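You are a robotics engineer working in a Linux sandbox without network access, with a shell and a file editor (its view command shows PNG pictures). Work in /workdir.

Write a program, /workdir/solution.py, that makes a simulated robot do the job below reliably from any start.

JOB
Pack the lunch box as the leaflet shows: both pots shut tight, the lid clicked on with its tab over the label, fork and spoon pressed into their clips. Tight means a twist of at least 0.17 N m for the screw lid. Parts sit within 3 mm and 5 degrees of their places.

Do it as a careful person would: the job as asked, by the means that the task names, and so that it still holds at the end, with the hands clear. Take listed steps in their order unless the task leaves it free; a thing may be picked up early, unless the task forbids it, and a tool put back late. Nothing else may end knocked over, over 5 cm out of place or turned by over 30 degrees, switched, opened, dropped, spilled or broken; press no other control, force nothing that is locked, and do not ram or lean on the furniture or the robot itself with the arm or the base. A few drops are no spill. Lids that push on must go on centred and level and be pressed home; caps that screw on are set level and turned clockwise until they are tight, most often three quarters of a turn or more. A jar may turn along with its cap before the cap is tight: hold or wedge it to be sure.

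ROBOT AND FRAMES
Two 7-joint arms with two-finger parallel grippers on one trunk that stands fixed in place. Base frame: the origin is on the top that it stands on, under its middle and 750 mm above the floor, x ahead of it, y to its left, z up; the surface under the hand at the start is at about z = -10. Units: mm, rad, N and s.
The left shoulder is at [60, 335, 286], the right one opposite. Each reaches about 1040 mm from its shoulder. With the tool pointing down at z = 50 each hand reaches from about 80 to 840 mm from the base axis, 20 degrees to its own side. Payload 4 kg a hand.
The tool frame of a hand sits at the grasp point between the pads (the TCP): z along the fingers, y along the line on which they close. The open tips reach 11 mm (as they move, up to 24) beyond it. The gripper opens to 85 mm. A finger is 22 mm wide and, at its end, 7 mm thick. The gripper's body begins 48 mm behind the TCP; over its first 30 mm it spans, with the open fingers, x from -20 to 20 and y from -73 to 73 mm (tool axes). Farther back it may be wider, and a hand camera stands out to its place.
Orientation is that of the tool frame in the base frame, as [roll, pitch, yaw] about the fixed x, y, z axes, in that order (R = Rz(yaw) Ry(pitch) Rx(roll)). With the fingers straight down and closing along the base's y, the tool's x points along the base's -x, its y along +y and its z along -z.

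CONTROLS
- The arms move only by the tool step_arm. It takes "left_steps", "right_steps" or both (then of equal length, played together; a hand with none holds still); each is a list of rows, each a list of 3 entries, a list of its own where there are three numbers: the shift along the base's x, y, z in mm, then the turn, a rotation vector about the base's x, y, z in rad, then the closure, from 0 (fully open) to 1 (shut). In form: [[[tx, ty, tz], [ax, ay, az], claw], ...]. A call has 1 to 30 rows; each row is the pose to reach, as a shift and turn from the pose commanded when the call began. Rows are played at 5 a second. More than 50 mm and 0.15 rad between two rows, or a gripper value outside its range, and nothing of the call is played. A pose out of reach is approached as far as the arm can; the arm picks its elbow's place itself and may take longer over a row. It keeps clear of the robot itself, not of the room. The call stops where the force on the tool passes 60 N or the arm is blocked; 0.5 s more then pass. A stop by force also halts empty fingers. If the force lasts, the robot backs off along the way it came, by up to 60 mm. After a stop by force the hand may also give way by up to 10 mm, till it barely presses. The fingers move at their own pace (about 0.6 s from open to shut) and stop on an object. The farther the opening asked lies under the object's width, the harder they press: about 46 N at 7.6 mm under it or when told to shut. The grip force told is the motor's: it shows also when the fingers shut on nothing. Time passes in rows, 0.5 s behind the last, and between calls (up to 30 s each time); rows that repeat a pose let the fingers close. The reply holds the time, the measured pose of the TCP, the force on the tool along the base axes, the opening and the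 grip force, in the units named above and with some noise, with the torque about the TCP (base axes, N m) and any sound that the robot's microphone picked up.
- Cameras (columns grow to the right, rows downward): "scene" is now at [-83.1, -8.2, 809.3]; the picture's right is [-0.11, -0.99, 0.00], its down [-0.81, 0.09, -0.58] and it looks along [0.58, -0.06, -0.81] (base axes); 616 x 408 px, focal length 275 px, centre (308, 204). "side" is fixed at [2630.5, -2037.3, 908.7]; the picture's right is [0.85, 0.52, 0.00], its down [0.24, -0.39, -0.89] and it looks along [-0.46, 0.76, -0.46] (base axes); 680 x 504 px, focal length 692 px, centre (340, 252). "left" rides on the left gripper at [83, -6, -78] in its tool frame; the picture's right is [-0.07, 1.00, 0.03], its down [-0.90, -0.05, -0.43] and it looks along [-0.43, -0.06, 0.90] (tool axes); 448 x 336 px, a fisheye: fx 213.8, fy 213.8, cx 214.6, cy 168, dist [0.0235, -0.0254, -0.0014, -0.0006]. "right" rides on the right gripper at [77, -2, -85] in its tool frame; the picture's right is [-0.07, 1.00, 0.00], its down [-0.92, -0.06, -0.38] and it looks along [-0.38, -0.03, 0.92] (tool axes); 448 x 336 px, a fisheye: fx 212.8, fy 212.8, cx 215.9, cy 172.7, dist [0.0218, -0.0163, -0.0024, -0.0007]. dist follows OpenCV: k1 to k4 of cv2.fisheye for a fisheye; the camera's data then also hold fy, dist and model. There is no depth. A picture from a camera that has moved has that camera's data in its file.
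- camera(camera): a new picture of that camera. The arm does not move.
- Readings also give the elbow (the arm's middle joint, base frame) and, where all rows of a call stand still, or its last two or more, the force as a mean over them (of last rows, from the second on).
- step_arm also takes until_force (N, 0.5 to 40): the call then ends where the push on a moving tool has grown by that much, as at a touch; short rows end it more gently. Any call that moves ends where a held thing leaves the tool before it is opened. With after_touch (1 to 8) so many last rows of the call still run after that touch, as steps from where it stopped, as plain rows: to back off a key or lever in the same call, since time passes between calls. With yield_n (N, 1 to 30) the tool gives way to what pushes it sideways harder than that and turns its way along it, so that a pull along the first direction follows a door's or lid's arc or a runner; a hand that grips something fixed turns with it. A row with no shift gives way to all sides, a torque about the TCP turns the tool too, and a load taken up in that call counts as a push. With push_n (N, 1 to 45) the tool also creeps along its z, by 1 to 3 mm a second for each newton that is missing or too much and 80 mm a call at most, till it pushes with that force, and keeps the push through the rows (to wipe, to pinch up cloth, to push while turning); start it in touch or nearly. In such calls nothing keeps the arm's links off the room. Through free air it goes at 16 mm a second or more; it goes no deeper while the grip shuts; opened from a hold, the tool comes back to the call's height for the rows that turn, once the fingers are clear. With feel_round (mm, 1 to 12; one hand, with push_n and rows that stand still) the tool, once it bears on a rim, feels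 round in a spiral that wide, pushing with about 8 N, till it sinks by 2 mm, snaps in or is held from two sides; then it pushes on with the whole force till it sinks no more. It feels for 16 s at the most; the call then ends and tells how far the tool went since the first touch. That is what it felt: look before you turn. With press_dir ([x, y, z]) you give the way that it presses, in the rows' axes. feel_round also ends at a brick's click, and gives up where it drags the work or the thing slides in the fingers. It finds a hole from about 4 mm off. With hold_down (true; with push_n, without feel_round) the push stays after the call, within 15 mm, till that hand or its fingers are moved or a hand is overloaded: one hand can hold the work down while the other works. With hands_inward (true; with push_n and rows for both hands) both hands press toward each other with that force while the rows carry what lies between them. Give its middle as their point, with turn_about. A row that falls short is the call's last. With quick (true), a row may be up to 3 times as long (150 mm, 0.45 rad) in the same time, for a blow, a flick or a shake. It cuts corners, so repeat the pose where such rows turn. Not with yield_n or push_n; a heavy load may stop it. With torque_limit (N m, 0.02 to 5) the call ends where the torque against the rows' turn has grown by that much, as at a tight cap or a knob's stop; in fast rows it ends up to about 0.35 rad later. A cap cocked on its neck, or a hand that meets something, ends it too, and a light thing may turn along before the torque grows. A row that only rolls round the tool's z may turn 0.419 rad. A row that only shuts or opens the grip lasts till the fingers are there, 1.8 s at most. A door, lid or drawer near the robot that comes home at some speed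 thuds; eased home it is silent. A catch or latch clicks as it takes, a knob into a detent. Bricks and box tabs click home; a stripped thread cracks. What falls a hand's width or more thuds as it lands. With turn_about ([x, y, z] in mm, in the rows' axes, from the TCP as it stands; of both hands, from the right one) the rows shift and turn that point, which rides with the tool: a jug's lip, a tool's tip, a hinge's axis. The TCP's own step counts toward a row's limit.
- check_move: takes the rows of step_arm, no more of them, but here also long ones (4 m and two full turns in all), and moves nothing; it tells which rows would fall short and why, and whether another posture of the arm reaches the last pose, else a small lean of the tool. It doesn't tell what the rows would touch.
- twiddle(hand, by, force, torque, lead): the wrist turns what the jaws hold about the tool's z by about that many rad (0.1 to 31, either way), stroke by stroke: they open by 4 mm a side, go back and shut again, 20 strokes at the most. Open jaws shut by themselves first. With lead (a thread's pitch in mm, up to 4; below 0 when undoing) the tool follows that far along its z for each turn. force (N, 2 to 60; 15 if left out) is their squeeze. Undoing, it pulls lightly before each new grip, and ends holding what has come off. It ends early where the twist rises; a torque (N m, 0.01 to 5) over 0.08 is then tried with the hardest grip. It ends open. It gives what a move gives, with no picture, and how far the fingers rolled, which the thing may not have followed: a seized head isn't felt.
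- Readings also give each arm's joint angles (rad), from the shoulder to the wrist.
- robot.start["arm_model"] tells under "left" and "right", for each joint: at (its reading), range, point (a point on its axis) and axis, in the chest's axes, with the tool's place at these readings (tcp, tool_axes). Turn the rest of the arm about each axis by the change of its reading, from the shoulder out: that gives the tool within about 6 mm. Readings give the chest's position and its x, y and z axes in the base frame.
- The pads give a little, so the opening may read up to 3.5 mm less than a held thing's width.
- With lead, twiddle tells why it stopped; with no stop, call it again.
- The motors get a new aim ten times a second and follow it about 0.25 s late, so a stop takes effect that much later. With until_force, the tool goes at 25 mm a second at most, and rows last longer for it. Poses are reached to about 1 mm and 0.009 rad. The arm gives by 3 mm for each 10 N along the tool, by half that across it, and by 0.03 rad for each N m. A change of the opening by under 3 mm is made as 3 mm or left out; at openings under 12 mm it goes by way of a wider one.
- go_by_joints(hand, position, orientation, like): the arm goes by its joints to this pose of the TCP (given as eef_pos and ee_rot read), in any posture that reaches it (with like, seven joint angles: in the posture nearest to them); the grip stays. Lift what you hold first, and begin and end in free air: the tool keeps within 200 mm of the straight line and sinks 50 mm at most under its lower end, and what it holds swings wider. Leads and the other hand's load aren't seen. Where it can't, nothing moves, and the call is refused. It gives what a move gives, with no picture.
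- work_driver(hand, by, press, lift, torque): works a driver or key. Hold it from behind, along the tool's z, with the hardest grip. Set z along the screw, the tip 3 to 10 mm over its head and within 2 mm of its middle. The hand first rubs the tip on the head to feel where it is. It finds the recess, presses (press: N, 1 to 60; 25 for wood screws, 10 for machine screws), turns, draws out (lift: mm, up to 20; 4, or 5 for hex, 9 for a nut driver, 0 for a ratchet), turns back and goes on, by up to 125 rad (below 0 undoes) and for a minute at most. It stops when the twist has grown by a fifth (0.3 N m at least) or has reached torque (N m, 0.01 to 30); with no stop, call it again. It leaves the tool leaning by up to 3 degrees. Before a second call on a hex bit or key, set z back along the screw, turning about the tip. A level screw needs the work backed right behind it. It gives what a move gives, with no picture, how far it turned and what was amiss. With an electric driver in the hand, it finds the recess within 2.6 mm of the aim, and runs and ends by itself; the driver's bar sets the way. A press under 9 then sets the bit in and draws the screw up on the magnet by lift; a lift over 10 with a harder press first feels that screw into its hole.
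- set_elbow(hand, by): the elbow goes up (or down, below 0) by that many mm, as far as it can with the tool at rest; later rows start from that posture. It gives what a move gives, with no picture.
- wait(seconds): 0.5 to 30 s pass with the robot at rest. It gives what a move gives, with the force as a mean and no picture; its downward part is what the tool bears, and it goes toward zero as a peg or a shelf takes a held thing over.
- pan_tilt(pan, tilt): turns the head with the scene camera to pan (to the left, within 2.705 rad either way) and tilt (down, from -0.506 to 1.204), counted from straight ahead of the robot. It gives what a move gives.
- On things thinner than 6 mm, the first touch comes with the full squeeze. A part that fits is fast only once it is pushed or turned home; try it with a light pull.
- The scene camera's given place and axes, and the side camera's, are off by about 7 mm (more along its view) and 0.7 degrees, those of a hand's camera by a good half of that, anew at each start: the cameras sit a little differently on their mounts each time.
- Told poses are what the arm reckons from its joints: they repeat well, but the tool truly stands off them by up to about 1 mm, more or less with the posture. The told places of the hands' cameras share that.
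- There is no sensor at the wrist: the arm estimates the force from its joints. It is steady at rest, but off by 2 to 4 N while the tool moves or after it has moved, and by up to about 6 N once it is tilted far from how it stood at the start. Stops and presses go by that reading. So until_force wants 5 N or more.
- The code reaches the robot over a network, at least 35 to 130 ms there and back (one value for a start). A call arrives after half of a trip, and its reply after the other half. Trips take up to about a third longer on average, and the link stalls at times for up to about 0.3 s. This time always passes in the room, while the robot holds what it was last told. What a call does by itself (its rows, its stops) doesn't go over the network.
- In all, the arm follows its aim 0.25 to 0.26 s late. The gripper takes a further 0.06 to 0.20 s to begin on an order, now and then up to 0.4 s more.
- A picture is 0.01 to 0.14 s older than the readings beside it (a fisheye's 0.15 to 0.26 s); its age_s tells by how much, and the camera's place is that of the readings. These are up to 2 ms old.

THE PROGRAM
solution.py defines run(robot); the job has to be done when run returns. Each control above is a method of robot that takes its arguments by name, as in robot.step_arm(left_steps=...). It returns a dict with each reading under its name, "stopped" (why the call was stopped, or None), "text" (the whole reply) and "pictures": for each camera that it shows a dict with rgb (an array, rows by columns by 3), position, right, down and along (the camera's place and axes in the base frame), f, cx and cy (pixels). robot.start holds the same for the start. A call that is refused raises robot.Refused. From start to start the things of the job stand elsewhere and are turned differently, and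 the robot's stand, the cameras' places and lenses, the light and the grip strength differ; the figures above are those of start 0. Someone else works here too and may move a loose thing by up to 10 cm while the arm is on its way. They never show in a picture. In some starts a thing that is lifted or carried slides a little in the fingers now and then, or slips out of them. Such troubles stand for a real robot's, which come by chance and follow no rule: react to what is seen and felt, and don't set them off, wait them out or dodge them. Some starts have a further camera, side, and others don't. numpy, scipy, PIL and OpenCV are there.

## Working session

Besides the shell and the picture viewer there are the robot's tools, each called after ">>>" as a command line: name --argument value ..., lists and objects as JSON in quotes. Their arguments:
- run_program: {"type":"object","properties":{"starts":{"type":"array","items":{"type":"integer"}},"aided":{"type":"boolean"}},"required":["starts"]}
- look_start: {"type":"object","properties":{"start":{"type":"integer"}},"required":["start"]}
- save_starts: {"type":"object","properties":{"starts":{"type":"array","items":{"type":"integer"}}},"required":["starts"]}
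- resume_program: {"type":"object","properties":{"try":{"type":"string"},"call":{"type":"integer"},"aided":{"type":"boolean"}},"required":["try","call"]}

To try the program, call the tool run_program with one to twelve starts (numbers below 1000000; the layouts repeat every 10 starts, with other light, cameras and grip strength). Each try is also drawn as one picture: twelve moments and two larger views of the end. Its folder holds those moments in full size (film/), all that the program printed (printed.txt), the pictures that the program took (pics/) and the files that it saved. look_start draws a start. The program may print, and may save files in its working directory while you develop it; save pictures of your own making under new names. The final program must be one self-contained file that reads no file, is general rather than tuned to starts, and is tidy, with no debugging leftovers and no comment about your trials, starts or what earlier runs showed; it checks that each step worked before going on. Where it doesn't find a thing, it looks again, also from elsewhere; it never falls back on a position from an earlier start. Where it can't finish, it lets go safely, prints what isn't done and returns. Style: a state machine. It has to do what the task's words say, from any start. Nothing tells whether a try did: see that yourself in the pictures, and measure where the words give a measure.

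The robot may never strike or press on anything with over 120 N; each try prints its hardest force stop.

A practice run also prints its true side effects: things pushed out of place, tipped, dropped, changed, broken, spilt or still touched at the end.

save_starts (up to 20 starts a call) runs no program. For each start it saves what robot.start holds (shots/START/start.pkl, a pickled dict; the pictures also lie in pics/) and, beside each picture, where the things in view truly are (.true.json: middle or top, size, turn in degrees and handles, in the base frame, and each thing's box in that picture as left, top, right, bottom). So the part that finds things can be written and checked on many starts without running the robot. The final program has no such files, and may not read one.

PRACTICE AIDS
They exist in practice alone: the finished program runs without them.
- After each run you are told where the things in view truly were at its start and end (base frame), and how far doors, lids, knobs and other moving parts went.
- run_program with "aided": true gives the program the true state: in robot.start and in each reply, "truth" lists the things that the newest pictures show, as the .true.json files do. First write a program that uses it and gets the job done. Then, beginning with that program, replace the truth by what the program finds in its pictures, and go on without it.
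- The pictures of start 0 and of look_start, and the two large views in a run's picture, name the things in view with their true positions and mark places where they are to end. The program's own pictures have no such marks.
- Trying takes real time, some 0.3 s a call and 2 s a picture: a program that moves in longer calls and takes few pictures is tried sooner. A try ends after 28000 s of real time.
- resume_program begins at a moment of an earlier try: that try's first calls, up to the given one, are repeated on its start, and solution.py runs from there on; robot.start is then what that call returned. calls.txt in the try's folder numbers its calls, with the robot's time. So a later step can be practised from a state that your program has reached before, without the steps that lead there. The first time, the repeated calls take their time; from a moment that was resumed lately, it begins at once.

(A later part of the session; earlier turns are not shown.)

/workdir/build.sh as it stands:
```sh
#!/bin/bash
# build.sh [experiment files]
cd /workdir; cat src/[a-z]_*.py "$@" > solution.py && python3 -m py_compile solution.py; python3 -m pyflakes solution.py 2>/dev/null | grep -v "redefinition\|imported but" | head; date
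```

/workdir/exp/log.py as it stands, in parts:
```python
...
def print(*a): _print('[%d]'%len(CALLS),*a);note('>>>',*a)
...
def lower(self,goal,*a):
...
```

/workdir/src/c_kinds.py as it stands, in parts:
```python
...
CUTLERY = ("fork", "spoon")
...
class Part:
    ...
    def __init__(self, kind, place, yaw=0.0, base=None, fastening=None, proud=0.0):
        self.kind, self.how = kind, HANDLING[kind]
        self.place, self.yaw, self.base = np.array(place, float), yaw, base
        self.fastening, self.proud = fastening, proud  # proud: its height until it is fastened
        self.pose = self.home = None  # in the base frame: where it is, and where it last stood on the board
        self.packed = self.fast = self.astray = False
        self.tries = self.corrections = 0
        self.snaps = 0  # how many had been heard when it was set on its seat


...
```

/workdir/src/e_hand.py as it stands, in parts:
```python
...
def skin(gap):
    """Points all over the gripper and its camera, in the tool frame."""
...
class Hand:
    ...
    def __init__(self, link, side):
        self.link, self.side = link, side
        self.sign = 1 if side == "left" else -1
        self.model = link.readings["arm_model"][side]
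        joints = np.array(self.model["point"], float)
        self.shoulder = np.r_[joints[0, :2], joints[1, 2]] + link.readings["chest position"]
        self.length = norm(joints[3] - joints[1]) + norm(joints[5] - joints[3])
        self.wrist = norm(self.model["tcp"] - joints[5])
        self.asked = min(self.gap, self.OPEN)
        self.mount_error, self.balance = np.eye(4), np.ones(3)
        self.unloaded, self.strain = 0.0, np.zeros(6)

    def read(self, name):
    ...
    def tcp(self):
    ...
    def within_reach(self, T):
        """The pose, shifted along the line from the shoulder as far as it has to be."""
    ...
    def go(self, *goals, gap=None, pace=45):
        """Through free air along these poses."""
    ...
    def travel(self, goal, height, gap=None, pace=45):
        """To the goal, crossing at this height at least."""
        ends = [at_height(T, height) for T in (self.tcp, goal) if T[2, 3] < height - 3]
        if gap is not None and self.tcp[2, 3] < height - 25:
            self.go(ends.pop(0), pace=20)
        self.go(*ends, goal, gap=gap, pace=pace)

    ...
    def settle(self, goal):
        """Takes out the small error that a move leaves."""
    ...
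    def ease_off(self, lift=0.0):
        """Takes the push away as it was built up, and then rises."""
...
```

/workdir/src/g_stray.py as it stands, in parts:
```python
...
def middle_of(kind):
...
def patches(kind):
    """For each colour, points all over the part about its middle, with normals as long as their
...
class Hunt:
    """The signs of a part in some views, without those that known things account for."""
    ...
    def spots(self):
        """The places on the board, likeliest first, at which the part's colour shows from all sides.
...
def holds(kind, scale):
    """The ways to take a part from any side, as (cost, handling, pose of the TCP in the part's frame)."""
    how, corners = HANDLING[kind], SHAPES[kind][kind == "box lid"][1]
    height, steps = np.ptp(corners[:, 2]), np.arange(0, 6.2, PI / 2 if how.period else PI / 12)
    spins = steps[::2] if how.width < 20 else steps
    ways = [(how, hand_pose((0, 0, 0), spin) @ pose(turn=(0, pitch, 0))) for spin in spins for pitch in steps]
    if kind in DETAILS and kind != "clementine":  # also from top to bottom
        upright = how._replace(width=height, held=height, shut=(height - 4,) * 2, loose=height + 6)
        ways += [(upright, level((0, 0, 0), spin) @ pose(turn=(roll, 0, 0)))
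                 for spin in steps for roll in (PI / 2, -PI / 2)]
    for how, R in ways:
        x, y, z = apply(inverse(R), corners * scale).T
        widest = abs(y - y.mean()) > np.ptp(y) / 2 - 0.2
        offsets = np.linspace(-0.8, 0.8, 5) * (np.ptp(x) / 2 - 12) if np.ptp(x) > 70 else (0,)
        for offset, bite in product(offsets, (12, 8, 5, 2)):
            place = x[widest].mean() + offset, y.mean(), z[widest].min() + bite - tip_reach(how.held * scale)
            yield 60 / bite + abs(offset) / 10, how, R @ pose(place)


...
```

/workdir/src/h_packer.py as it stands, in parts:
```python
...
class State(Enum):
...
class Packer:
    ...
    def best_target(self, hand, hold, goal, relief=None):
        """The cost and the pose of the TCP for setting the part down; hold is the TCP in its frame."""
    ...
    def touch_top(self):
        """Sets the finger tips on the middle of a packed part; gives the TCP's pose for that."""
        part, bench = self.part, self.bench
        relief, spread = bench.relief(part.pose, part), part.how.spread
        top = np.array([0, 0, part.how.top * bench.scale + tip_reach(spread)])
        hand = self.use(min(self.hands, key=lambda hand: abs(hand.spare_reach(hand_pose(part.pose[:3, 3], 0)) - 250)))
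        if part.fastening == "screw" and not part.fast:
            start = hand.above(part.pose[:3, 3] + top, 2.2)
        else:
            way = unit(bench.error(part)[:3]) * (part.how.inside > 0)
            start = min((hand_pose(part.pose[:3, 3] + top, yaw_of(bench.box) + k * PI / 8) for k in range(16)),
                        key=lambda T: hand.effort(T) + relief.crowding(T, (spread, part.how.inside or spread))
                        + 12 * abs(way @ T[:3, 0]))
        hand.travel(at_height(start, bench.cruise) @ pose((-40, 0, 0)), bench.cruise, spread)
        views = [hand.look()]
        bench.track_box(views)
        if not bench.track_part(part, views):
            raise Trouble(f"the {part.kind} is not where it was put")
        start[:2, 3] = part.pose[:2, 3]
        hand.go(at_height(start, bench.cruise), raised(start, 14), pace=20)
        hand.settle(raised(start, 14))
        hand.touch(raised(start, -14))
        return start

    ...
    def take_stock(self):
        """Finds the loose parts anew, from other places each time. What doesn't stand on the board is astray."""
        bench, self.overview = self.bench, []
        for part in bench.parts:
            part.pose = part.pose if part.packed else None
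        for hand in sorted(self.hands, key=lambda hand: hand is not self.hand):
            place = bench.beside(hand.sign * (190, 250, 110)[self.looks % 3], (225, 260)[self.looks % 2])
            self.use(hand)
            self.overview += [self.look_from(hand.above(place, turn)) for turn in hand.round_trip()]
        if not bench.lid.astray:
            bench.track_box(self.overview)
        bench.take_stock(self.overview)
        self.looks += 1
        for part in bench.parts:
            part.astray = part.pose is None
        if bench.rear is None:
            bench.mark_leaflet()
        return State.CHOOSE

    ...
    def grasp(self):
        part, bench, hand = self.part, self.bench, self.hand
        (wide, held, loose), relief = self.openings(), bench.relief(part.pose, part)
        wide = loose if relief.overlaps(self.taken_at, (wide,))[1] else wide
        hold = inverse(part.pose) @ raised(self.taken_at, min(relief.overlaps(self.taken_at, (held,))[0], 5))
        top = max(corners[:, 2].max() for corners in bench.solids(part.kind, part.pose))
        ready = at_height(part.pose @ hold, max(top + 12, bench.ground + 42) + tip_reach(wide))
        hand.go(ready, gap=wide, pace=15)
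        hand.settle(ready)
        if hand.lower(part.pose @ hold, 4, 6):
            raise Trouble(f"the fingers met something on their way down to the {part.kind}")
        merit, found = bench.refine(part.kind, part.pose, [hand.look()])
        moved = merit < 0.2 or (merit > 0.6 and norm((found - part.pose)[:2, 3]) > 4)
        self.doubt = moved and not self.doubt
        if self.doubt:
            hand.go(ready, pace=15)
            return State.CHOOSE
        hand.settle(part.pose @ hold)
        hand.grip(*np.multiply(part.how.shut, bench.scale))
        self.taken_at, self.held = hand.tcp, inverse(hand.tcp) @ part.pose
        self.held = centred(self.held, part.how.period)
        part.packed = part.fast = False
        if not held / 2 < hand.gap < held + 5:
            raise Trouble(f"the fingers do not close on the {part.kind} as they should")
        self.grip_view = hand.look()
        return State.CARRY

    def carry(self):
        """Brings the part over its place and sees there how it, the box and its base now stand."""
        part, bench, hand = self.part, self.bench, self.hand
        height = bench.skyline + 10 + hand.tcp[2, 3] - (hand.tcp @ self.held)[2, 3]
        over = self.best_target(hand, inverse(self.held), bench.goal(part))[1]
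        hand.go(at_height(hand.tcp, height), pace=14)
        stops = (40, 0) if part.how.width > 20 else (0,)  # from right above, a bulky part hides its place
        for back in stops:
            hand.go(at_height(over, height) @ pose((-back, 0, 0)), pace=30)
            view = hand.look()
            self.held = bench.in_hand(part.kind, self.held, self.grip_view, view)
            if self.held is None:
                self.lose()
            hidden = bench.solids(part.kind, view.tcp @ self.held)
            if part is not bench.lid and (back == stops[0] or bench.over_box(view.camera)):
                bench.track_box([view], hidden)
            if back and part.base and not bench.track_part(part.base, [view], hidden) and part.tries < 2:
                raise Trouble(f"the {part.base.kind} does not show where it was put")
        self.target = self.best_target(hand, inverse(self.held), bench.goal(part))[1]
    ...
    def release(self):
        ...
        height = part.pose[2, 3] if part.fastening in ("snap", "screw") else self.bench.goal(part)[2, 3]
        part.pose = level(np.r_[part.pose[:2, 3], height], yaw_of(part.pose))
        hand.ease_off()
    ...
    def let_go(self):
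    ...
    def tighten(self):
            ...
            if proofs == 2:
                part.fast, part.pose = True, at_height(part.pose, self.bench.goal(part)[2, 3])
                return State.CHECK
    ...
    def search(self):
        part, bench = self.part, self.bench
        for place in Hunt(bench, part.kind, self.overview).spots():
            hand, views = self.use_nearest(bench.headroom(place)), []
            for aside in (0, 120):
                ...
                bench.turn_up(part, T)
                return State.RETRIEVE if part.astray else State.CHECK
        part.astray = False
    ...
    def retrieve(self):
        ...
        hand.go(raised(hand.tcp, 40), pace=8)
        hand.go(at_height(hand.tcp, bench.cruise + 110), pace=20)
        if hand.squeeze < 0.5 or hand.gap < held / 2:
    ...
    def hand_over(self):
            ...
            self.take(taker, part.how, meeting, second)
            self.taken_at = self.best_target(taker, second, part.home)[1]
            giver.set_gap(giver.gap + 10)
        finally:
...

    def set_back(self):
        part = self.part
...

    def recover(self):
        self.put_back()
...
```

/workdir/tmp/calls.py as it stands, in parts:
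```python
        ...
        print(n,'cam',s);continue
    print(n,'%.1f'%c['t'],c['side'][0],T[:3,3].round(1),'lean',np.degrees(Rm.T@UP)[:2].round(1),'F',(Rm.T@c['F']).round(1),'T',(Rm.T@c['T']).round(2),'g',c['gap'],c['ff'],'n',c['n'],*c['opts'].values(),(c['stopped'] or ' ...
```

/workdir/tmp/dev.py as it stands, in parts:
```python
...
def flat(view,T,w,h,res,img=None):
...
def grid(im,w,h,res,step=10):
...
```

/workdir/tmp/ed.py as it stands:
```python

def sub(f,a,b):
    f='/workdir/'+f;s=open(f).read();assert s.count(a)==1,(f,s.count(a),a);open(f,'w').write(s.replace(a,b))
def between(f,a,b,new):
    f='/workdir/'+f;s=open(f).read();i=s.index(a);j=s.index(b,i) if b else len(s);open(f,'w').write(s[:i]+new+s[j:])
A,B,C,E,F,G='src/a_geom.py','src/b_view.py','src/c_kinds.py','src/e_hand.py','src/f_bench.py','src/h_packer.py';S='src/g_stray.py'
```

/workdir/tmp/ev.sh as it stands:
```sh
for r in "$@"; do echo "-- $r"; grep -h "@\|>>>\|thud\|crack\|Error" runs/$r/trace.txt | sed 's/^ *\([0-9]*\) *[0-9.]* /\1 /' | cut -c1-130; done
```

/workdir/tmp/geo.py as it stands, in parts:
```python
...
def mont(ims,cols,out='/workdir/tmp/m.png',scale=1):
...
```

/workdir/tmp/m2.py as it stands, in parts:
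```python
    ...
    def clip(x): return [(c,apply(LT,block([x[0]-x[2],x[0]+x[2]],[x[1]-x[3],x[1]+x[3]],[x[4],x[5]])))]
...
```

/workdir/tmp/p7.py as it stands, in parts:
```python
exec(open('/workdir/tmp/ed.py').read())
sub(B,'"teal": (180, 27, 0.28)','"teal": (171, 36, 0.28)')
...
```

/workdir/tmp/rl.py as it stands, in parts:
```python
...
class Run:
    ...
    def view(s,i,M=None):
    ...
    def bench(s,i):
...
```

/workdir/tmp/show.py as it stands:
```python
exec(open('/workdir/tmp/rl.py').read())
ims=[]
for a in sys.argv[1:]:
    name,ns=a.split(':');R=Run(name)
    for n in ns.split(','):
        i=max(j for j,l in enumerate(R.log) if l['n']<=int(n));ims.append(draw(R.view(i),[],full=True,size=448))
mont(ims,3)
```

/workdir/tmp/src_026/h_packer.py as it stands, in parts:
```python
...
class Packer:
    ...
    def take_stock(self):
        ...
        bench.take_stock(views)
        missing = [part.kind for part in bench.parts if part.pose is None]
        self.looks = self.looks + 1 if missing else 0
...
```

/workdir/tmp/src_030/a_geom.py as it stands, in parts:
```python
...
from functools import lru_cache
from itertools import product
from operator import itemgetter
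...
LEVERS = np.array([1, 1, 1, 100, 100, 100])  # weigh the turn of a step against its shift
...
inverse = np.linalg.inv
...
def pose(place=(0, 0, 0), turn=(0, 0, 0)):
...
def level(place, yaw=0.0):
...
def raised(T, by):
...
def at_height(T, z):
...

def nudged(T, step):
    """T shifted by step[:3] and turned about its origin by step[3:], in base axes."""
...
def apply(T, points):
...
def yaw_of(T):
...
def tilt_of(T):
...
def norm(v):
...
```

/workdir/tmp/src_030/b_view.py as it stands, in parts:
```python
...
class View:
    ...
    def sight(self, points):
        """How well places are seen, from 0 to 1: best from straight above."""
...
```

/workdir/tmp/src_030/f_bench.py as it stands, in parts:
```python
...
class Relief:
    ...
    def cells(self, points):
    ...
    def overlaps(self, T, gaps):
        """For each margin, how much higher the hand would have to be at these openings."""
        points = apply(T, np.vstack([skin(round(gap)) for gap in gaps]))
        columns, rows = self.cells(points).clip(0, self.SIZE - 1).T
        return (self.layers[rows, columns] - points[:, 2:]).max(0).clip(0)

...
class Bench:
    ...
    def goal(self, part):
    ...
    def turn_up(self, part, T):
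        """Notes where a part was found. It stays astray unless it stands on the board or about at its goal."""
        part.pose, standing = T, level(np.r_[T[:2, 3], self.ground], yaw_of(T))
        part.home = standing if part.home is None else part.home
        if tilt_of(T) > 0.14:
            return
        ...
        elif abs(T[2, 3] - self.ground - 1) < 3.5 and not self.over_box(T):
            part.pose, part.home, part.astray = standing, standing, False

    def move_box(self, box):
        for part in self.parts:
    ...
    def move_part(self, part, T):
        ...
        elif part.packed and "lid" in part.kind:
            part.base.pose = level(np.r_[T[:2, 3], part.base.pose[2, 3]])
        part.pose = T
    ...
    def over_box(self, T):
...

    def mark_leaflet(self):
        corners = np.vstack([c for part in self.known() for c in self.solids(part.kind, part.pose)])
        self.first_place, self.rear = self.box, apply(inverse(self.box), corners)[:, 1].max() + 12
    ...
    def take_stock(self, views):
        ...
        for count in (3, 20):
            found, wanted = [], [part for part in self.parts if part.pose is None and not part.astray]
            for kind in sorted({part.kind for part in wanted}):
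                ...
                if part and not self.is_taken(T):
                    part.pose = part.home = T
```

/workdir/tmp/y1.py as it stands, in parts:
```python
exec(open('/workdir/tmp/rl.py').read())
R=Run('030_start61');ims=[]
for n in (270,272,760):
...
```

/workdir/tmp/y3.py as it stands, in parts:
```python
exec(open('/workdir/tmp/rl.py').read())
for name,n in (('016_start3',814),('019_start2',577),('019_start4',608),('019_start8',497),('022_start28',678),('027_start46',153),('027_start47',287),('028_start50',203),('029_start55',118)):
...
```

```bash
cd /workdir && sed -i "s/'n',c\['n'\],\*c/'q',c['q'].round(1) if os.environ.get('Q') else '','n',c['n'],*c/" tmp/calls.py && Q=1 python3 tmp/calls.py 031_start62 196 203 | cut -c1-190; Q=1 python3 tmp/calls.py 031_start62 303 320 | sed 's/F \[.*\] g/g/' | cut -c1-170; python3 tmp/show.py 031_start62:180,190 031_start63:282,290,1137
```

```text
196 375.6 r [ 651.  -112.1   66.8] lean [-2.1 16.6] F [ 0.3 -0.2 -0.2] T [-0.05 -0.1  -0.15] g 44.7 0.1 q [ 0.4  1.3  0.7  0.4 -0.7  1.8 -1.5] n 15  
197 376.6 r [ 648.5 -113.3   53.7] lean [-2.1 16.2] F [-1.6 -0.4 -0. ] T [-0.07  0.24 -0.17] g 45.2 0.1 q [ 0.5  1.3  0.7  0.5 -0.7  1.7 -1.5] n 2  
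198 377.4 r [ 647.  -113.1   51.8] lean [-2.1 16.3] F [-1.  -0.3  0.2] T [-0.09  0.13 -0.18] g 44.7 0.1 q [ 0.5  1.3  0.7  0.5 -0.7  1.7 -1.5] n 1  
199 378.2 r [ 648.5 -113.    52. ] lean [-2.1 16.3] F [-1.4 -0.9  0.5] T [-0.2   0.2  -0.14] g 44.7 0.0 q [ 0.5  1.3  0.7  0.5 -0.7  1.7 -1.5] n 1  
200 380.8 r [ 638.6 -113.3   23.3] lean [-2.6 16.2] F [-1.6 -0.8 -0.9] T [-0.11  0.19 -0.2 ] g 44.7 0.1 q [ 0.5  1.3  0.7  0.6 -0.7  1.7 -1.4] n 10 6  
201 382.2 r [ 638.5 -114.3   24.6] lean [-2.6 16.2] F [-1.3 -1.  -0.1] T [-0.1   0.11 -0.16] g 38.0 18.2 q [ 0.5  1.3  0.7  0.6 -0.7  1.7 -1.4] n 3  
202 384.2 r [ 638.6 -114.2   64.1] lean [-2.6 16.2] F [-0.8 -1.   0.4] T [-0.16  0.03 -0.06] g 38.0 18.3 q [ 0.5  1.3  0.7  0.6 -0.7  1.7 -1.4] n 7  
203 387.7 r [ 636.6 -114.3  207.1] lean [-2.5 15.9] F [ 1.3  0.4 -0.6] T [-0.   -0.18 -0.19] g 38.0 18.3 q [ 0.3  1.2 -0.1  0.2 -0.   2.1 -1.7] n 10  
303 603.5 r [ 638.6 -114.3   64.2] lean [  2.6 -15.9] g 37.7 18.4 q [ 0.3  1.2 -0.2  0.6  0.1  1.6  1.4] n 7  
304 606.0 r [ 636.9 -114.6  210.6] lean [  2.6 -15.7] g 37.7 17.4 q [ 0.3  1.2 -0.2  0.1  0.1  2.1  1.4] n 10  
305 608.9 l [522.2 133.2 468.1] lean [-0.9 40.4] g 17.2 0.0 q [-0.5  0.5 -0.7  1.2 -0.5  1.5 -0.2] n 11  
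306 613.7 r [471.7  -8.1 369.7] lean [ 1.  40.6] g 37.7 17.2 q [-0.4  0.5 -0.9  1.6 -0.4  1.   2.9] n 21  
307 614.5 r [472.3  -0.8 363.4] lean [ 0.9 40.6] g 37.7 17.8 q [-0.3  0.5 -0.9  1.6 -0.4  1.   2.9] n 1  
308 615.3 r [472.   -1.5 362.8] lean [ 0.9 40.5] g 37.7 17.4 q [-0.3  0.5 -0.9  1.6 -0.4  1.   2.9] n 1  
309 618.3 l [521.2  57.  390. ] lean [-0.9 40.5] g 17.2 0.0 q [-0.3  0.5 -0.7  1.4 -0.5  1.2 -0.2] n 11  
310 621.2 l [521.3  35.9 368. ] lean [-0.9 40.5] g 17.2 0.1 q [-0.3  0.5 -0.7  1.4 -0.5  1.1 -0.2] n 11 6  
311 622.6 l [521.3  36.  368. ] lean [-1.5 40.5] g 2.9 44.0 q [-0.3  0.5 -0.7  1.4 -0.5  1.1 -0.2] n 3  
312 624.2 r [472.   -1.4 362.8] lean [ 0.9 40.5] g 47.3 0.1 q [-0.3  0.5 -0.9  1.6 -0.4  1.   2.9] n 3  
313 626.6 r [472.7 -51.6 412.3] lean [ 0.9 40.5] g 47.3 0.0 q [-0.5  0.4 -0.9  1.5 -0.4  1.2  2.9] n 9  
314 629.0 l [522.1  85.3 418.2] lean [-1.3 40.5] g 2.9 44.1 q [-0.4  0.5 -0.7  1.3 -0.5  1.3 -0.2] n 9  
315 633.9 r [ 532.2 -358.4  325.9] lean [ 0.3 14.2] g 85.3 0.0 q [-0.3  0.3 -0.5  1.5  0.4  1.2  0.5] n 21  
316 636.4 r [ 560.6 -500.5  285.7] lean [-0.2 -0.1] g 85.3 0.1 q [-0.5  0.6 -0.2  1.2  0.1  1.4 -0.1] n 10  
317 641.5 l [ 581.2 -132.5  182.6] lean [0.1 7.2] g 2.9 43.7 q [ 0.7  1.3 -0.3  0.   0.2  1.9  0.2] n 21  
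318 643.1 l [ 580.5 -132.2  111.8] lean [-0.1  7.4] g 2.9 44.1 q [ 0.6  1.2 -0.3  0.4  0.2  1.6  0.2] n 5  
319 645.2 l [ 584.5 -154.3  134.1] lean [0.3 3.2] g 2.9 44.3 q [ 0.7  1.3 -0.3  0.   0.2  1.8  0.3] n 12  
320 646.3 l [ 585.1 -158.5  133.5] lean [0.7 2.6] g 2.9 43.5 q [ 0.7  1.3 -0.3  0.   0.2  1.8  0.3] n 8  
```

View /workdir/tmp/m.png

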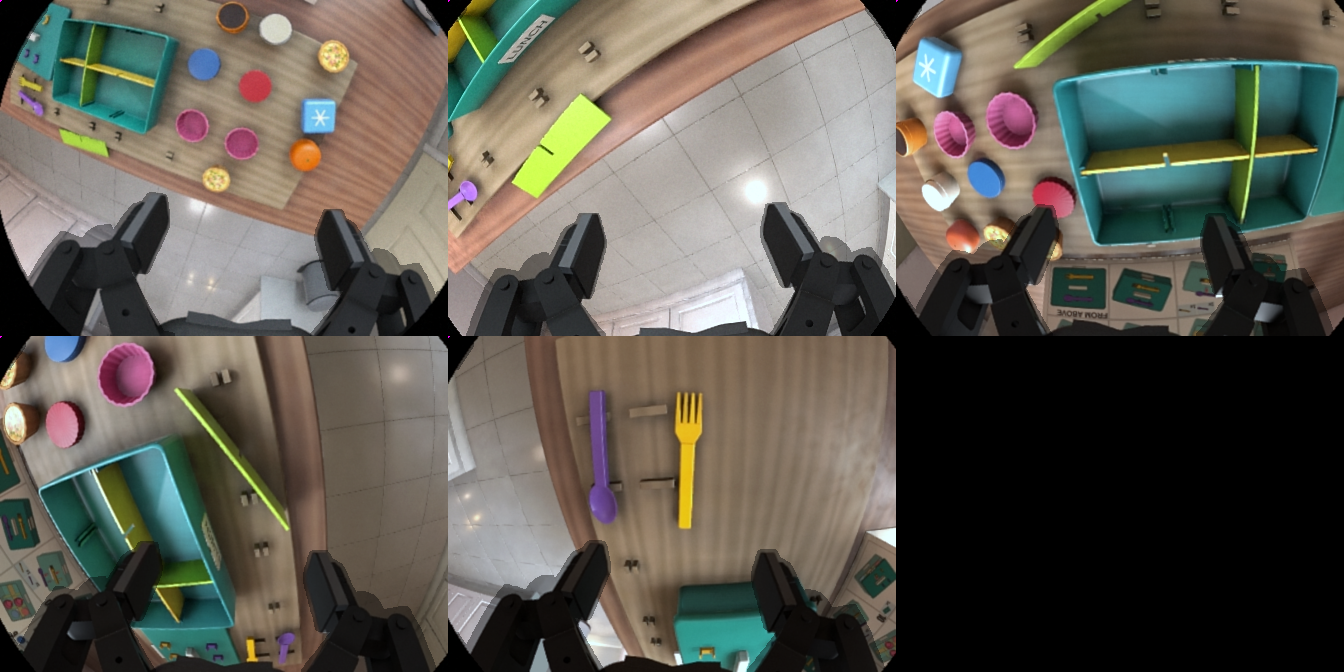

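```bash
cd /workdir && cat > tmp/y5.py <<'E'
exec(open('/workdir/tmp/rl.py').read())
ims=[]
for name in ('031_start63','030_start61'):
    R=Run(name);L=R.log
    i0=[i for i,l in enumerate(L) if l['state']=='locate'][0];b0=R.bench(i0)
    for k in (0,1,14):
        T=b0.parts[k].pose;T=level(np.r_[T[:2,3],b0.ground+6],yaw_of(T))
        j0=max(i for i,l in enumerate(L) if l['state']=='carry' and l['part']==k)
        c=[i for i in range(j0,len(L))];c=sorted(c,key=lambda i:norm(L[i]['pic']['position']-T[:3,3]-(0,0,100)))[:12]
        v=max((R.view(i) for i in c),key=lambda v:min(v.sight(apply(T,(x,0,0))) for x in (-60,0,60)))
        ims.append(grid(flat(v,T,220,70,.4).copy(),220,70,.4))
mont(ims,2)
R=Run('031_start63');L=R.log;i=[l['n'] for l in L].index(293)-7;b=R.bench(i);b.parts[2].pose=None
print([(l['n'],l['state']) for l in L[i-9:i+8]]);print(b.box[:3,3],yaw_of(b.box),b.parts[1].pose[:3,3],b.parts[1].packed,[t['centre'] for t in L[i]['truth'] if 'div' in t['name']])
E
python3 tmp/y5.py;  awk '$1>=196 && $1<=300' runs/031_start63/trace.txt | cut -c1-150
```

```text
[(261, 'search'), (263, 'search'), (265, 'search'), (267, 'search'), (269, 'search'), (271, 'search'), (273, 'search'), (275, 'search'), (277, 'search'), (279, 'search'), (281, 'search'), (283, 'search'), (285, 'search'), (287, 'search'), (289, 'search'), (291, 'search'), (293, 'search')]
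[470.01 -61.98   2.29] 1.6211523537434218 [472.8  -98.56   6.29] True [[471.0, -62.0, 27.0], [472.0, -98.0, 27.0], [593.0, 24.0, 23.0]]
 196  363.8 @ found short divider [  67. -122.   11.] tilt 90 true 90 e0 astray 
 196  363.8 search right m 98 98 98 98 98 98
 196  363.8 @ plan right w 38.0 lean 7 askew 90
 204  382.8 retrieve right 
 219  415.9 hand_over left 
 227  429.8 set_back left 
 245  463.6 take_stock [('short divider', '')]
 245  463.6 == SEARCH short divider
 293  554.9 @ found short divider [32. -0. 24.] tilt 179 true 0 e68 astray 
 293  554.9 search right m 15 15 14 35 35 35 15 15 14 15 15 15 30
 293  554.9 @ plan left w 3 lean 0 askew 180
```

View /workdir/tmp/m.png

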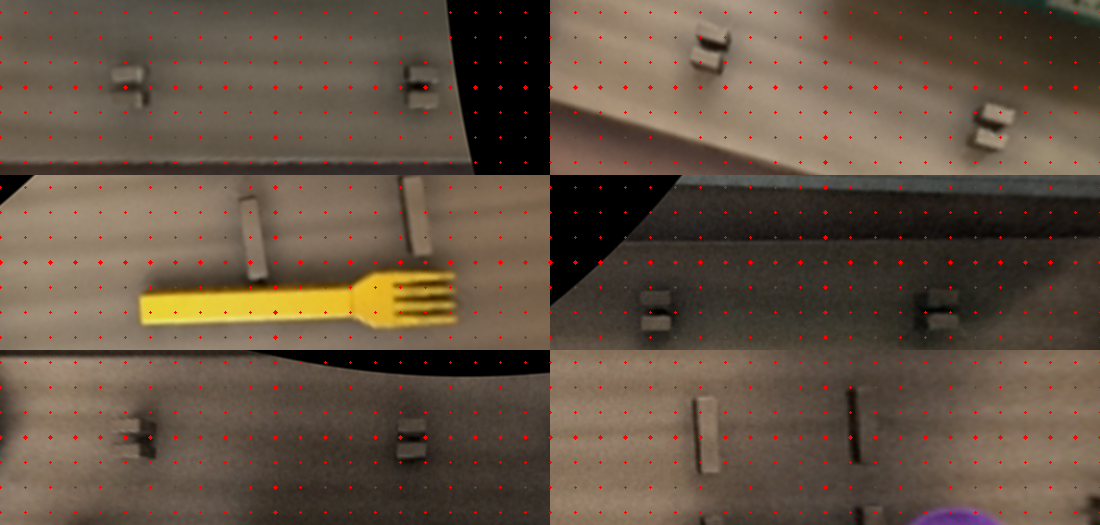

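```bash
cd /workdir && cat > tmp/e.py <<'E'
exec(open('/workdir/tmp/ed.py').read())
sub(C,"where it is, and where it last stood on the board","where it is, and where it stood at first")
sub(F,'''        part.home = standing if part.home is None else part.home
''','')
sub(F,"part.pose, part.home, part.astray = standing, standing, False","part.pose, part.astray = standing, False")
sub(F,"if part.pose is None and not part.astray]","if part.pose is None]")
sub(F,"part.pose = part.home = T","part.pose = T")
sub(F,'''    def mark_leaflet(self):
''','''    def mark_places(self):
        for part in self.parts:
            part.home = part.pose
''')
sub(G,"bench.mark_leaflet()","bench.mark_places()")
sub(G,"part.astray = part.pose is None\n","part.astray = part.astray or part.pose is None\n")
sub(F,'''        points = apply(T, np.vstack([skin(round(gap)) for gap in gaps]))
        columns, rows = self.cells(points).clip(0, self.SIZE - 1).T
''','''        return self.depths(apply(T, np.vstack([skin(round(gap)) for gap in gaps])))

    def depths(self, points):
        columns, rows = self.cells(points).clip(0, self.SIZE - 1).T
''')
sub(G,'''        for place in Hunt(bench, part.kind, self.overview).spots():
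''','''        places = [] if part.pose is None else [apply(part.pose, middle_of(part.kind))]
        part.pose = None
        for place in chain(places, Hunt(bench, part.kind, self.overview).spots()):
''')
sub(A,"import product","import chain, product")
sub(G,"hand.go(at_height(over, height) @ pose((-back, 0, 0)), pace=30)","hand.go(hand.within_reach(at_height(over, height) @ pose((-back, 0, 0))), pace=30)")
sub(G,"hand.go(at_height(hand.tcp, bench.cruise + 110), pace=20)","hand.go(*(hand.within_reach(at_height(hand.tcp, bench.cruise + z)) for z in (20, 110)), pace=20)")
sub(G,"self.taken_at = self.best_target(taker, second, part.home)[1]\n","self.taken_at = self.spare_place()\n")
sub(G,"hand.travel(at_height(start, bench.cruise) @ pose((-40, 0, 0)), bench.cruise, spread)","hand.travel(hand.within_reach(at_height(start, bench.cruise) @ pose((-40, 0, 0))), bench.cruise, spread)")
sub(E,"ends = [at_height(T, height) for T","ends = [self.within_reach(at_height(T, height)) for T")
between(G,'''    def set_back(self):''','''    def recover(self):''','''    def spare_place(self):
        """The pose of the TCP for setting the part down where it, or one that is packed, stood at first."""
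        part, bench, options = self.part, self.bench, []
        points = (next(iter(patches(part.kind).values()))[0] + middle_of(part.kind)) * bench.scale
        for other in bench.parts:
            if other.home is not None and (other is part or (other.packed and part is not bench.lid)):
                place = other.home if other is part else at_height(other.home, bench.ground)
                relief = bench.relief(place, part)
                cost, T = self.best_target(self.hand, inverse(self.held), place, relief)
                cost += relief.depths(apply(place, points)).sum() + 20 * (other.how.width < 20 < part.how.width)
                options.append((cost + self.random.normal(0, part.tries), T))
        return min(options, key=first_item)[1]

    def set_back(self):
        """Where the part comes down on one of the board's stands, it is tried a little aside."""
        part, hand, target = self.part, self.hand, self.spare_place()
        hand.travel(raised(target, 20), self.bench.cruise + 30, pace=25)
        for aside in (0, 14, -14):
            self.taken_at = pose(aside * target[:3, 1] * (1, 1, 0)) @ target
            hand.settle(raised(self.taken_at, 20))
            hand.lower(raised(self.taken_at, -3), 2, 6)
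            if hand.tcp[2, 3] < target[2, 3] + 5 or aside < 0:
                break
            hand.go(raised(self.taken_at, 20), pace=8)
        lying = hand.tcp @ self.held
        part.pose = level(np.r_[lying[:2, 3], (target @ self.held)[2, 3]], yaw_of(lying))
        self.let_go()
        return State.SEARCH

    # Trouble and the end

    def put_back(self):
        hand, bench = self.hand, self.bench
        if hand.strain.any():
            hand.ease_off(4)
        if self.held is not None:
            hand.travel(raised(self.taken_at, 12), bench.cruise + 20, pace=20)
            hand.settle(raised(self.taken_at, 12))
            hand.lower(raised(self.taken_at, -1), 2, 6)
            self.let_go()

''')
sub(G,'''        if hand.lower(part.pose @ hold, 4, 6):
''','''        if hand.lower(part.pose @ hold, 4, 6):
            part.astray = part.tries > 1 and not part.packed
''')
E
python3 tmp/e.py; sed -i 's/mark_leaflet/mark_places/' tmp/*.py; grep -n "mark_leaflet" -r src exp | head -3; ./build.sh exp/log.py exp/drops3.py
```

```text
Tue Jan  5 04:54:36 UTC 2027
```

```bash
cd /workdir && cat > tmp/e.py <<'E'
exec(open('/workdir/tmp/ed.py').read())
sub(G,'''        self.let_go()
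        return State.SEARCH
''','''        self.let_go()
        return State.CHOOSE
''')
sub(G,'''            part.astray = part.tries > 1 and not part.packed
''','''            hand.go(ready, pace=15)
            part.astray = part.tries > 1 and not part.packed
            if part.astray:
                return State.RETRIEVE
''')
sub(G,"return State.RETRIEVE if part.astray else State.CHECK","return State.RETRIEVE if part.astray else State.CHECK if part.packed else State.CHOOSE")
between(F,'''        part.pose, standing = T,''','''    def move_box''','''        part.pose = T
        if tilt_of(T) > 0.14:
            return
        if part.base is None or part.base.packed:
            error, seat = self.error(part), self.goal(part)[2, 3]
            near = norm(error * LEVERS) < 7 if part.fastening else norm(error[:2]) < 18
            part.packed = near and abs(T[2, 3] - seat) < part.proud + 4
        low, span = (seat, part.proud) if part.packed else (self.ground, 7 * (part.kind in CUTLERY))
        z = np.clip(T[2, 3], low, low + span)
        if part.packed or (abs(T[2, 3] - z) < 4 and not self.over_box(T)):
            part.pose, part.astray = upright(T, z), False

''')
sub(A,'''def nudged(''','''def upright(T, z):
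    return at_height(level(T[:3, 3], yaw_of(T)), z)


def nudged(''')
sub(G,'''        lying = hand.tcp @ self.held
        part.pose = level(np.r_[lying[:2, 3], (target @ self.held)[2, 3]], yaw_of(lying))
''','''        part.pose = upright(hand.tcp @ self.held, (target @ self.held)[2, 3])
''')
sub(G,"part.pose = level(np.r_[part.pose[:2, 3], height], yaw_of(part.pose))","part.pose = upright(part.pose, height)")
sub(F,"level(np.r_[T[:2, 3], part.base.pose[2, 3]])","upright(T, part.base.pose[2, 3])")
sub(S,'''        upright = how._replace''','''        endwise = how._replace''')
sub(S,"ways += [(upright,","ways += [(endwise,")
E
python3 tmp/e.py; ./build.sh exp/log.py exp/drops3.py
```

```text
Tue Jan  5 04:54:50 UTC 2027
```

>>> run_program --starts '[62,64,65,66]' --aided true

```text
start 62: the program ran to its end; ended at 965 s after 464 calls; force stops 0; side effects: lb short1 was dropped, not set down; picture: runs/032_start62/film.png
truly, at the start (base frame, mm): long divider middle [341.0, -109.0, 22.0], turned -71.0 degrees; short divider middle [592.0, -179.0, 22.0], turned 114.0 degrees; short divider middle [578.0, -9.0, 22.0], turned 118.0 degrees; dip pot middle [311.0, 111.0, 21.0], turned -128.0 degrees; raisin pot middle [321.0, 51.0, 21.0], turned -65.0 degrees; baking cup middle [496.0, 61.0, 14.0], turned 95.0 degrees; mini quiche middle [566.0, 134.0, 16.0], turned 3.0 degrees; baking cup middle [488.0, 145.0, 14.0], turned 95.0 degrees; mini quiche middle [302.0, 204.0, 16.0], turned -97.0 degrees; clementine middle [458.0, 246.0, 23.0], turned -159.0 degrees; ice pack middle [392.0, 232.0, 16.0], turned -60.0 degrees; snap lid middle [401.0, 39.0, 9.0], turned 89.0 degrees; screw lid middle [399.0, 124.0, 9.0], turned 136.0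 degrees; lunch box lid middle [450.0, -381.0, 18.0], turned -94.0 degrees; lunch fork middle [569.0, -360.0, 14.0], turned -85.0 degrees; lunch spoon middle [609.0, -347.0, 15.0], turned 84.0 degrees
truly, at the end (base frame, mm): long divider middle [465.0, -114.0, 26.0], turned -85.0 degrees; short divider middle [656.0, -155.0, -7.0], turned 93.0 degrees; short divider middle [468.0, -149.0, 26.0], turned 5.0 degrees; dip pot middle [311.0, 111.0, 21.0], turned -128.0 degrees; raisin pot middle [321.0, 51.0, 21.0], turned -65.0 degrees; baking cup middle [496.0, 61.0, 14.0], turned 95.0 degrees; mini quiche middle [566.0, 134.0, 16.0], turned 3.0 degrees; baking cup middle [488.0, 145.0, 14.0], turned 95.0 degrees; mini quiche middle [302.0, 204.0, 16.0], turned -97.0 degrees; clementine middle [458.0, 246.0, 23.0], turned -159.0 degrees; ice pack middle [392.0, 232.0, 16.0], turned -60.0 degrees; snap lid middle [401.0, 39.0, 9.0], turned 89.0 degrees; screw lid middle [399.0, 124.0, 9.0], turned 136.0 degrees; lunch box lid middle [450.0, -381.0, 18.0], turned -94.0 degrees; lunch fork middle [569.0, -360.0, 14.0], turned -85.0 degrees; lunch spoon middle [609.0, -347.0, 15.0], turned 84.0 degrees

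start 64: the program ran to its end; ended at 916 s after 451 calls; force stops 0; side effects: none; picture: runs/032_start64/film.png
truly, at the start (base frame, mm): long divider middle [338.0, -110.0, 23.0], turned -79.0 degrees; short divider middle [590.0, -157.0, 23.0], turned 66.0 degrees; short divider middle [577.0, 19.0, 23.0], turned 78.0 degrees; dip pot middle [302.0, 222.0, 21.0], turned -1.0 degrees; raisin pot middle [316.0, 160.0, 21.0], turned 21.0 degrees; baking cup middle [491.0, 91.0, 14.0], turned 98.0 degrees; mini quiche middle [409.0, 247.0, 16.0], turned 137.0 degrees; baking cup middle [480.0, 175.0, 14.0], turned 98.0 degrees; mini quiche middle [469.0, 259.0, 16.0], turned 179.0 degrees; clementine middle [327.0, 92.0, 23.0], turned -62.0 degrees; ice pack middle [553.0, 169.0, 16.0], turned -121.0 degrees; snap lid middle [407.0, 176.0, 9.0], turned -25.0 degrees; screw lid middle [425.0, 71.0, 9.0], turned 131.0 degrees; lunch box lid middle [453.0, -332.0, 18.0], turned -87.0 degrees; lunch fork middle [572.0, -330.0, 15.0], turned -89.0 degrees; lunch spoon middle [629.0, -323.0, 15.0], turned 98.0 degrees
truly, at the end (base frame, mm): long divider middle [467.0, -85.0, 27.0], turned -82.0 degrees; short divider middle [472.0, -120.0, 27.0], turned 7.0 degrees; short divider middle [643.0, 14.0, -7.0], turned 104.0 degrees; dip pot middle [302.0, 222.0, 21.0], turned -1.0 degrees; raisin pot middle [316.0, 160.0, 21.0], turned 21.0 degrees; baking cup middle [491.0, 91.0, 14.0], turned 98.0 degrees; mini quiche middle [409.0, 247.0, 16.0], turned 137.0 degrees; baking cup middle [480.0, 175.0, 14.0], turned 98.0 degrees; mini quiche middle [469.0, 259.0, 16.0], turned 179.0 degrees; clementine middle [327.0, 92.0, 23.0],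 turned -62.0 degrees; ice pack middle [553.0, 169.0, 16.0], turned -121.0 degrees; snap lid middle [407.0, 176.0, 9.0], turned -25.0 degrees; screw lid middle [425.0, 71.0, 9.0], turned 131.0 degrees; lunch box lid middle [453.0, -332.0, 18.0], turned -87.0 degrees; lunch fork middle [572.0, -330.0, 15.0], turned -89.0 degrees; lunch spoon middle [629.0, -323.0, 15.0], turned 98.0 degrees

start 65: the program ran to its end; ended at 2050 s after 1205 calls; force stops 0; side effects: none; picture: runs/032_start65/film.png
truly, at the start (base frame, mm): long divider middle [327.0, -14.0, 25.0], turned -82.0 degrees; short divider middle [582.0, -90.0, 25.0], turned -59.0 degrees; short divider middle [570.0, 102.0, 25.0], turned -78.0 degrees; dip pot middle [424.0, 354.0, 23.0], turned 171.0 degrees; raisin pot middle [363.0, 317.0, 23.0], turned 3.0 degrees; baking cup middle [468.0, 180.0, 16.0], turned 98.0 degrees; mini quiche middle [300.0, 311.0, 18.0], turned 127.0 degrees; baking cup middle [456.0, 264.0, 16.0], turned 98.0 degrees; mini quiche middle [312.0, 137.0, 18.0], turned -159.0 degrees; clementine middle [308.0, 227.0, 25.0], turned -172.0 degrees; ice pack middle [529.0, 264.0, 18.0], turned 5.0 degrees; snap lid middle [382.0, 243.0, 11.0], turned 167.0 degrees; screw lid middle [403.0, 163.0, 11.0], turned -8.0 degrees; lunch box lid middle [439.0, -279.0, 20.0], turned -80.0 degrees; lunch fork middle [568.0, -249.0, 16.0], turned -70.0 degrees; lunch spoon middle [605.0, -246.0, 17.0], turned 102.0 degrees
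truly, at the end (base frame, mm): long divider middle [448.0, 2.0, 29.0], turned -82.0 degrees; short divider middle [443.0, 37.0, 29.0], turned 7.0 degrees; short divider middle [452.0, -33.0, 29.0], turned 7.0 degrees; dip pot middle [420.0, -74.0, 27.0], turned 35.0 degrees; raisin pot middle [494.0, -65.0, 27.0], turned 70.0 degrees; baking cup middle [485.0, 7.0, 20.0], turned 80.0 degrees; mini quiche middle [412.0, -4.0, 25.0], turned 114.0 degrees; baking cup middle [411.0, -3.0, 20.0], turned -27.0 degrees; mini quiche middle [485.0, 6.0, 25.0], turned 141.0 degrees; clementine middle [402.0, 68.0, 29.0], turned -82.0 degrees; ice pack middle [474.0, 78.0, 22.0], turned 96.0 degrees; snap lid middle [420.0, -74.0, 42.0], turned 152.0 degrees; screw lid middle [494.0, -65.0, 42.0], turned -80.0 degrees; lunch box lid middle [451.0, 2.0, 66.0], turned 97.0 degrees; lunch fork middle [568.0, -250.0, 16.0], turned -70.0 degrees; lunch spoon middle [605.0, -246.0, 17.0], turned 102.0 degrees

start 66: the program ran to its end; ended at 600 s after 301 calls; force stops 0; side effects: none; picture: runs/032_start66/film.png
truly, at the start (base frame, mm): long divider middle [342.0, -123.0, 21.0], turned -53.0 degrees; short divider middle [559.0, -59.0, 21.0], turned 116.0 degrees; short divider middle [480.0, 109.0, 21.0], turned -50.0 degrees; dip pot middle [229.0, 200.0, 19.0], turned -152.0 degrees; raisin pot middle [187.0, 75.0, 19.0], turned 43.0 degrees; baking cup middle [371.0, 108.0, 13.0], turned 127.0 degrees; mini quiche middle [165.0, 157.0, 15.0], turned -122.0 degrees; baking cup middle [321.0, 175.0, 13.0], turned 127.0 degrees; mini quiche middle [394.0, 210.0, 15.0], turned -152.0 degrees; clementine middle [239.0, -7.0, 21.0], turned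 -141.0 degrees; ice pack middle [266.0, 253.0, 14.0], turned -38.0 degrees; snap lid middle [272.0, 122.0, 8.0], turned -16.0 degrees; screw lid middle [303.0, 43.0, 8.0], turned 31.0 degrees; lunch box lid middle [564.0, -274.0, 16.0], turned 133.0 degrees; lunch fork middle [649.0, -208.0, 13.0], turned 127.0 degrees; lunch spoon middle [700.0, -176.0, 13.0], turned 124.0 degrees
truly, at the end (base frame, mm): long divider middle [435.0, -53.0, 25.0], turned -52.0 degrees; short divider middle [377.0, -40.0, 33.0], turned -36.0 degrees; short divider middle [457.0, -81.0, 25.0], turned 38.0 degrees; dip pot middle [229.0, 200.0, 19.0], turned -152.0 degrees; raisin pot middle [187.0, 75.0, 19.0], turned 43.0 degrees; baking cup middle [371.0, 108.0, 13.0], turned 127.0 degrees; mini quiche middle [165.0, 157.0, 15.0], turned -122.0 degrees; baking cup middle [321.0, 175.0, 13.0], turned 127.0 degrees; mini quiche middle [394.0, 210.0, 15.0], turned -152.0 degrees; clementine middle [239.0, -7.0, 21.0], turned -141.0 degrees; ice pack middle [266.0, 253.0, 14.0], turned -38.0 degrees; snap lid middle [272.0, 122.0, 8.0], turned -16.0 degrees; screw lid middle [303.0, 43.0, 8.0], turned 31.0 degrees; lunch box lid middle [564.0, -274.0, 16.0], turned 133.0 degrees; lunch fork middle [649.0, -208.0, 13.0], turned 127.0 degrees; lunch spoon middle [700.0, -176.0, 13.0], turned 124.0 degrees
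```

```bash
cd /workdir && bash tmp/ev.sh $(ls runs | grep ^032)
```

```text
-- 032_start62
161 @ dropped short divider
164 >>> CARRY: the short divider has slipped from the fingers
199 @ found short divider [ -59. -186.  -10.] tilt 90 true 90 e0 astray 
199 @ plan right w 38.0 lean 0 askew 90
211 >>> RETRIEVE: the fingers do not close on the short divider as they should
247 @ found short divider [ -58. -186.  -10.] tilt 90 true 90 e0 astray 
247 @ plan right w 38.0 lean 0 askew 90
257 >>> RETRIEVE: the fingers do not close on the short divider as they should
293 @ found short divider [ -58. -186.  -10.] tilt 90 true 90 e0 astray 
293 @ plan right w 38.0 lean 0 askew 90
303 >>> RETRIEVE: the fingers do not close on the short divider as they should
340 @ found short divider [ -59. -186.  -10.] tilt 90 true 90 e0 astray 
340 @ plan right w 38.0 lean 0 askew 90
352 >>> RETRIEVE: the fingers do not close on the short divider as they should
389 @ found short divider [ -58. -186.  -10.] tilt 90 true 90 e0 astray 
389 @ plan right w 38.0 lean 0 askew 90
400 >>> RETRIEVE: the fingers do not close on the short divider as they should
437 @ found short divider [ -59. -186.  -10.] tilt 90 true 90 e0 astray 
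437 @ plan right w 38.0 lean 0 askew 90
444 >>> RETRIEVE: the fingers do not close on the short divider as they should
464 >>> Not done: short divider, raisin pot, dip pot, screw lid, snap lid, baking cup, baking cup, quiche, quiche, ice pack, cleme
-- 032_start64
150 @ dropped short divider
153 >>> CARRY: the short divider has slipped from the fingers
186 @ found short divider [  73. -188.   -9.] tilt 90 true 90 e1 astray 
186 @ plan right w 38.0 lean 0 askew 90
198 >>> RETRIEVE: the short divider has slipped from the fingers
233 @ found short divider [  77. -186.  -10.] tilt 90 true 90 e2 astray 
233 @ plan left w 38.0 lean 0 askew 90
245 >>> RETRIEVE: the fingers do not close on the short divider as they should
279 @ found short divider [  75. -186.  -10.] tilt 90 true 90 e2 astray 
279 @ plan left w 38.0 lean 0 askew 90
292 >>> RETRIEVE: the fingers do not close on the short divider as they should
326 @ found short divider [  75. -186.  -10.] tilt 91 true 90 e2 astray 
326 @ plan left w 38.0 lean 1 askew 90
338 >>> RETRIEVE: the fingers do not close on the short divider as they should
372 @ found short divider [  76. -186.  -10.] tilt 90 true 90 e2 astray 
372 @ plan left w 38.0 lean 0 askew 90
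385 >>> RETRIEVE: the fingers do not close on the short divider as they should
419 @ found short divider [  74. -186.  -10.] tilt 91 true 90 e2 astray 
419 @ plan left w 38.0 lean 1 askew 90
432 >>> RETRIEVE: the short divider has slipped from the fingers
451 >>> Not done: short divider, raisin pot, dip pot, screw lid, snap lid, baking cup, baking cup, quiche, quiche, ice pack, cleme
-- 032_start65
192 >>> CARRY: the left arm fell short by 17 mm
512 >>> CARRY: the left arm fell short by 9 mm
705 >>> CARRY: the quiche has slipped from the fingers
738 @ found quiche [326. 104.  13.] tilt 0 true 0 e1  
795 @ dropped ice pack
798 >>> CARRY: the ice pack has slipped from the fingers
832 @ found ice pack [ 207. -153.   13.] tilt 178 true 0 e0 astray 
832 @ plan left w 51 lean 1 askew 180
883 @ found ice pack [170. -47.  12.] tilt 179 true 180 e1 astray 
883 @ plan left w 51 lean 0 askew 180
926 @ found ice pack [165.  20.  13.] tilt 0 true 0 e1  
1010 >>> CHECK: the left arm fell short by 34 mm
1074 >>> PRESS: the left arm fell short by 44 mm
1097 >>> PRESS: the left arm fell short by 43 mm
1118 >>> PRESS: the left arm fell short by 41 mm
1141 >>> PRESS: the left arm fell short by 43 mm
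1164 >>> PRESS: the left arm fell short by 42 mm
1185 >>> PRESS: the left arm fell short by 44 mm
1205 >>> Not done: box lid, fork, spoon
-- 032_start66
151 @ dropped short divider
154 >>> CARRY: the short divider has slipped from the fingers
188 @ found short divider [-68. -60.  52.] tilt 82 true 83 e1 astray 
188 @ plan left w 38.0 lean 9 askew 90
193 >>> RETRIEVE: the left arm fell short by 147 mm
194 >>> TAKE_STOCK: the left arm fell short by 152 mm
195 >>> TAKE_STOCK: the left arm fell short by 141 mm
196 >>> TAKE_STOCK: the left arm fell short by 124 mm
231 @ found short divider [-66. -60.  52.] tilt 83 true 83 e1 astray 
231 @ plan left w 38.0 lean 8 askew 90
235 >>> RETRIEVE: the left arm fell short by 145 mm
270 @ found short divider [-67. -60.  51.] tilt 83 true 83 e1 astray 
270 @ plan right w 38.0 lean 9 askew 90
292 >>> SET_BACK: the left arm fell short by 205 mm
293 >>> RECOVER: the left arm fell short by 209 mm
294 >>> RECOVER: the left arm fell short by 209 mm
295 >>> RECOVER: the left arm fell short by 209 mm
296 >>> RECOVER: the left arm fell short by 208 mm
297 >>> RECOVER: the left arm fell short by 208 mm
298 >>> RECOVER: the left arm fell short by 208 mm
299 >>> RECOVER: the left arm fell short by 208 mm
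300 >>> the left arm fell short by 207 mm
301    !  heard: thud
301 >>> Not done: short divider, raisin pot, dip pot, screw lid, snap lid, baking cup, baking cup, quiche, quiche, ice pack, cleme
```

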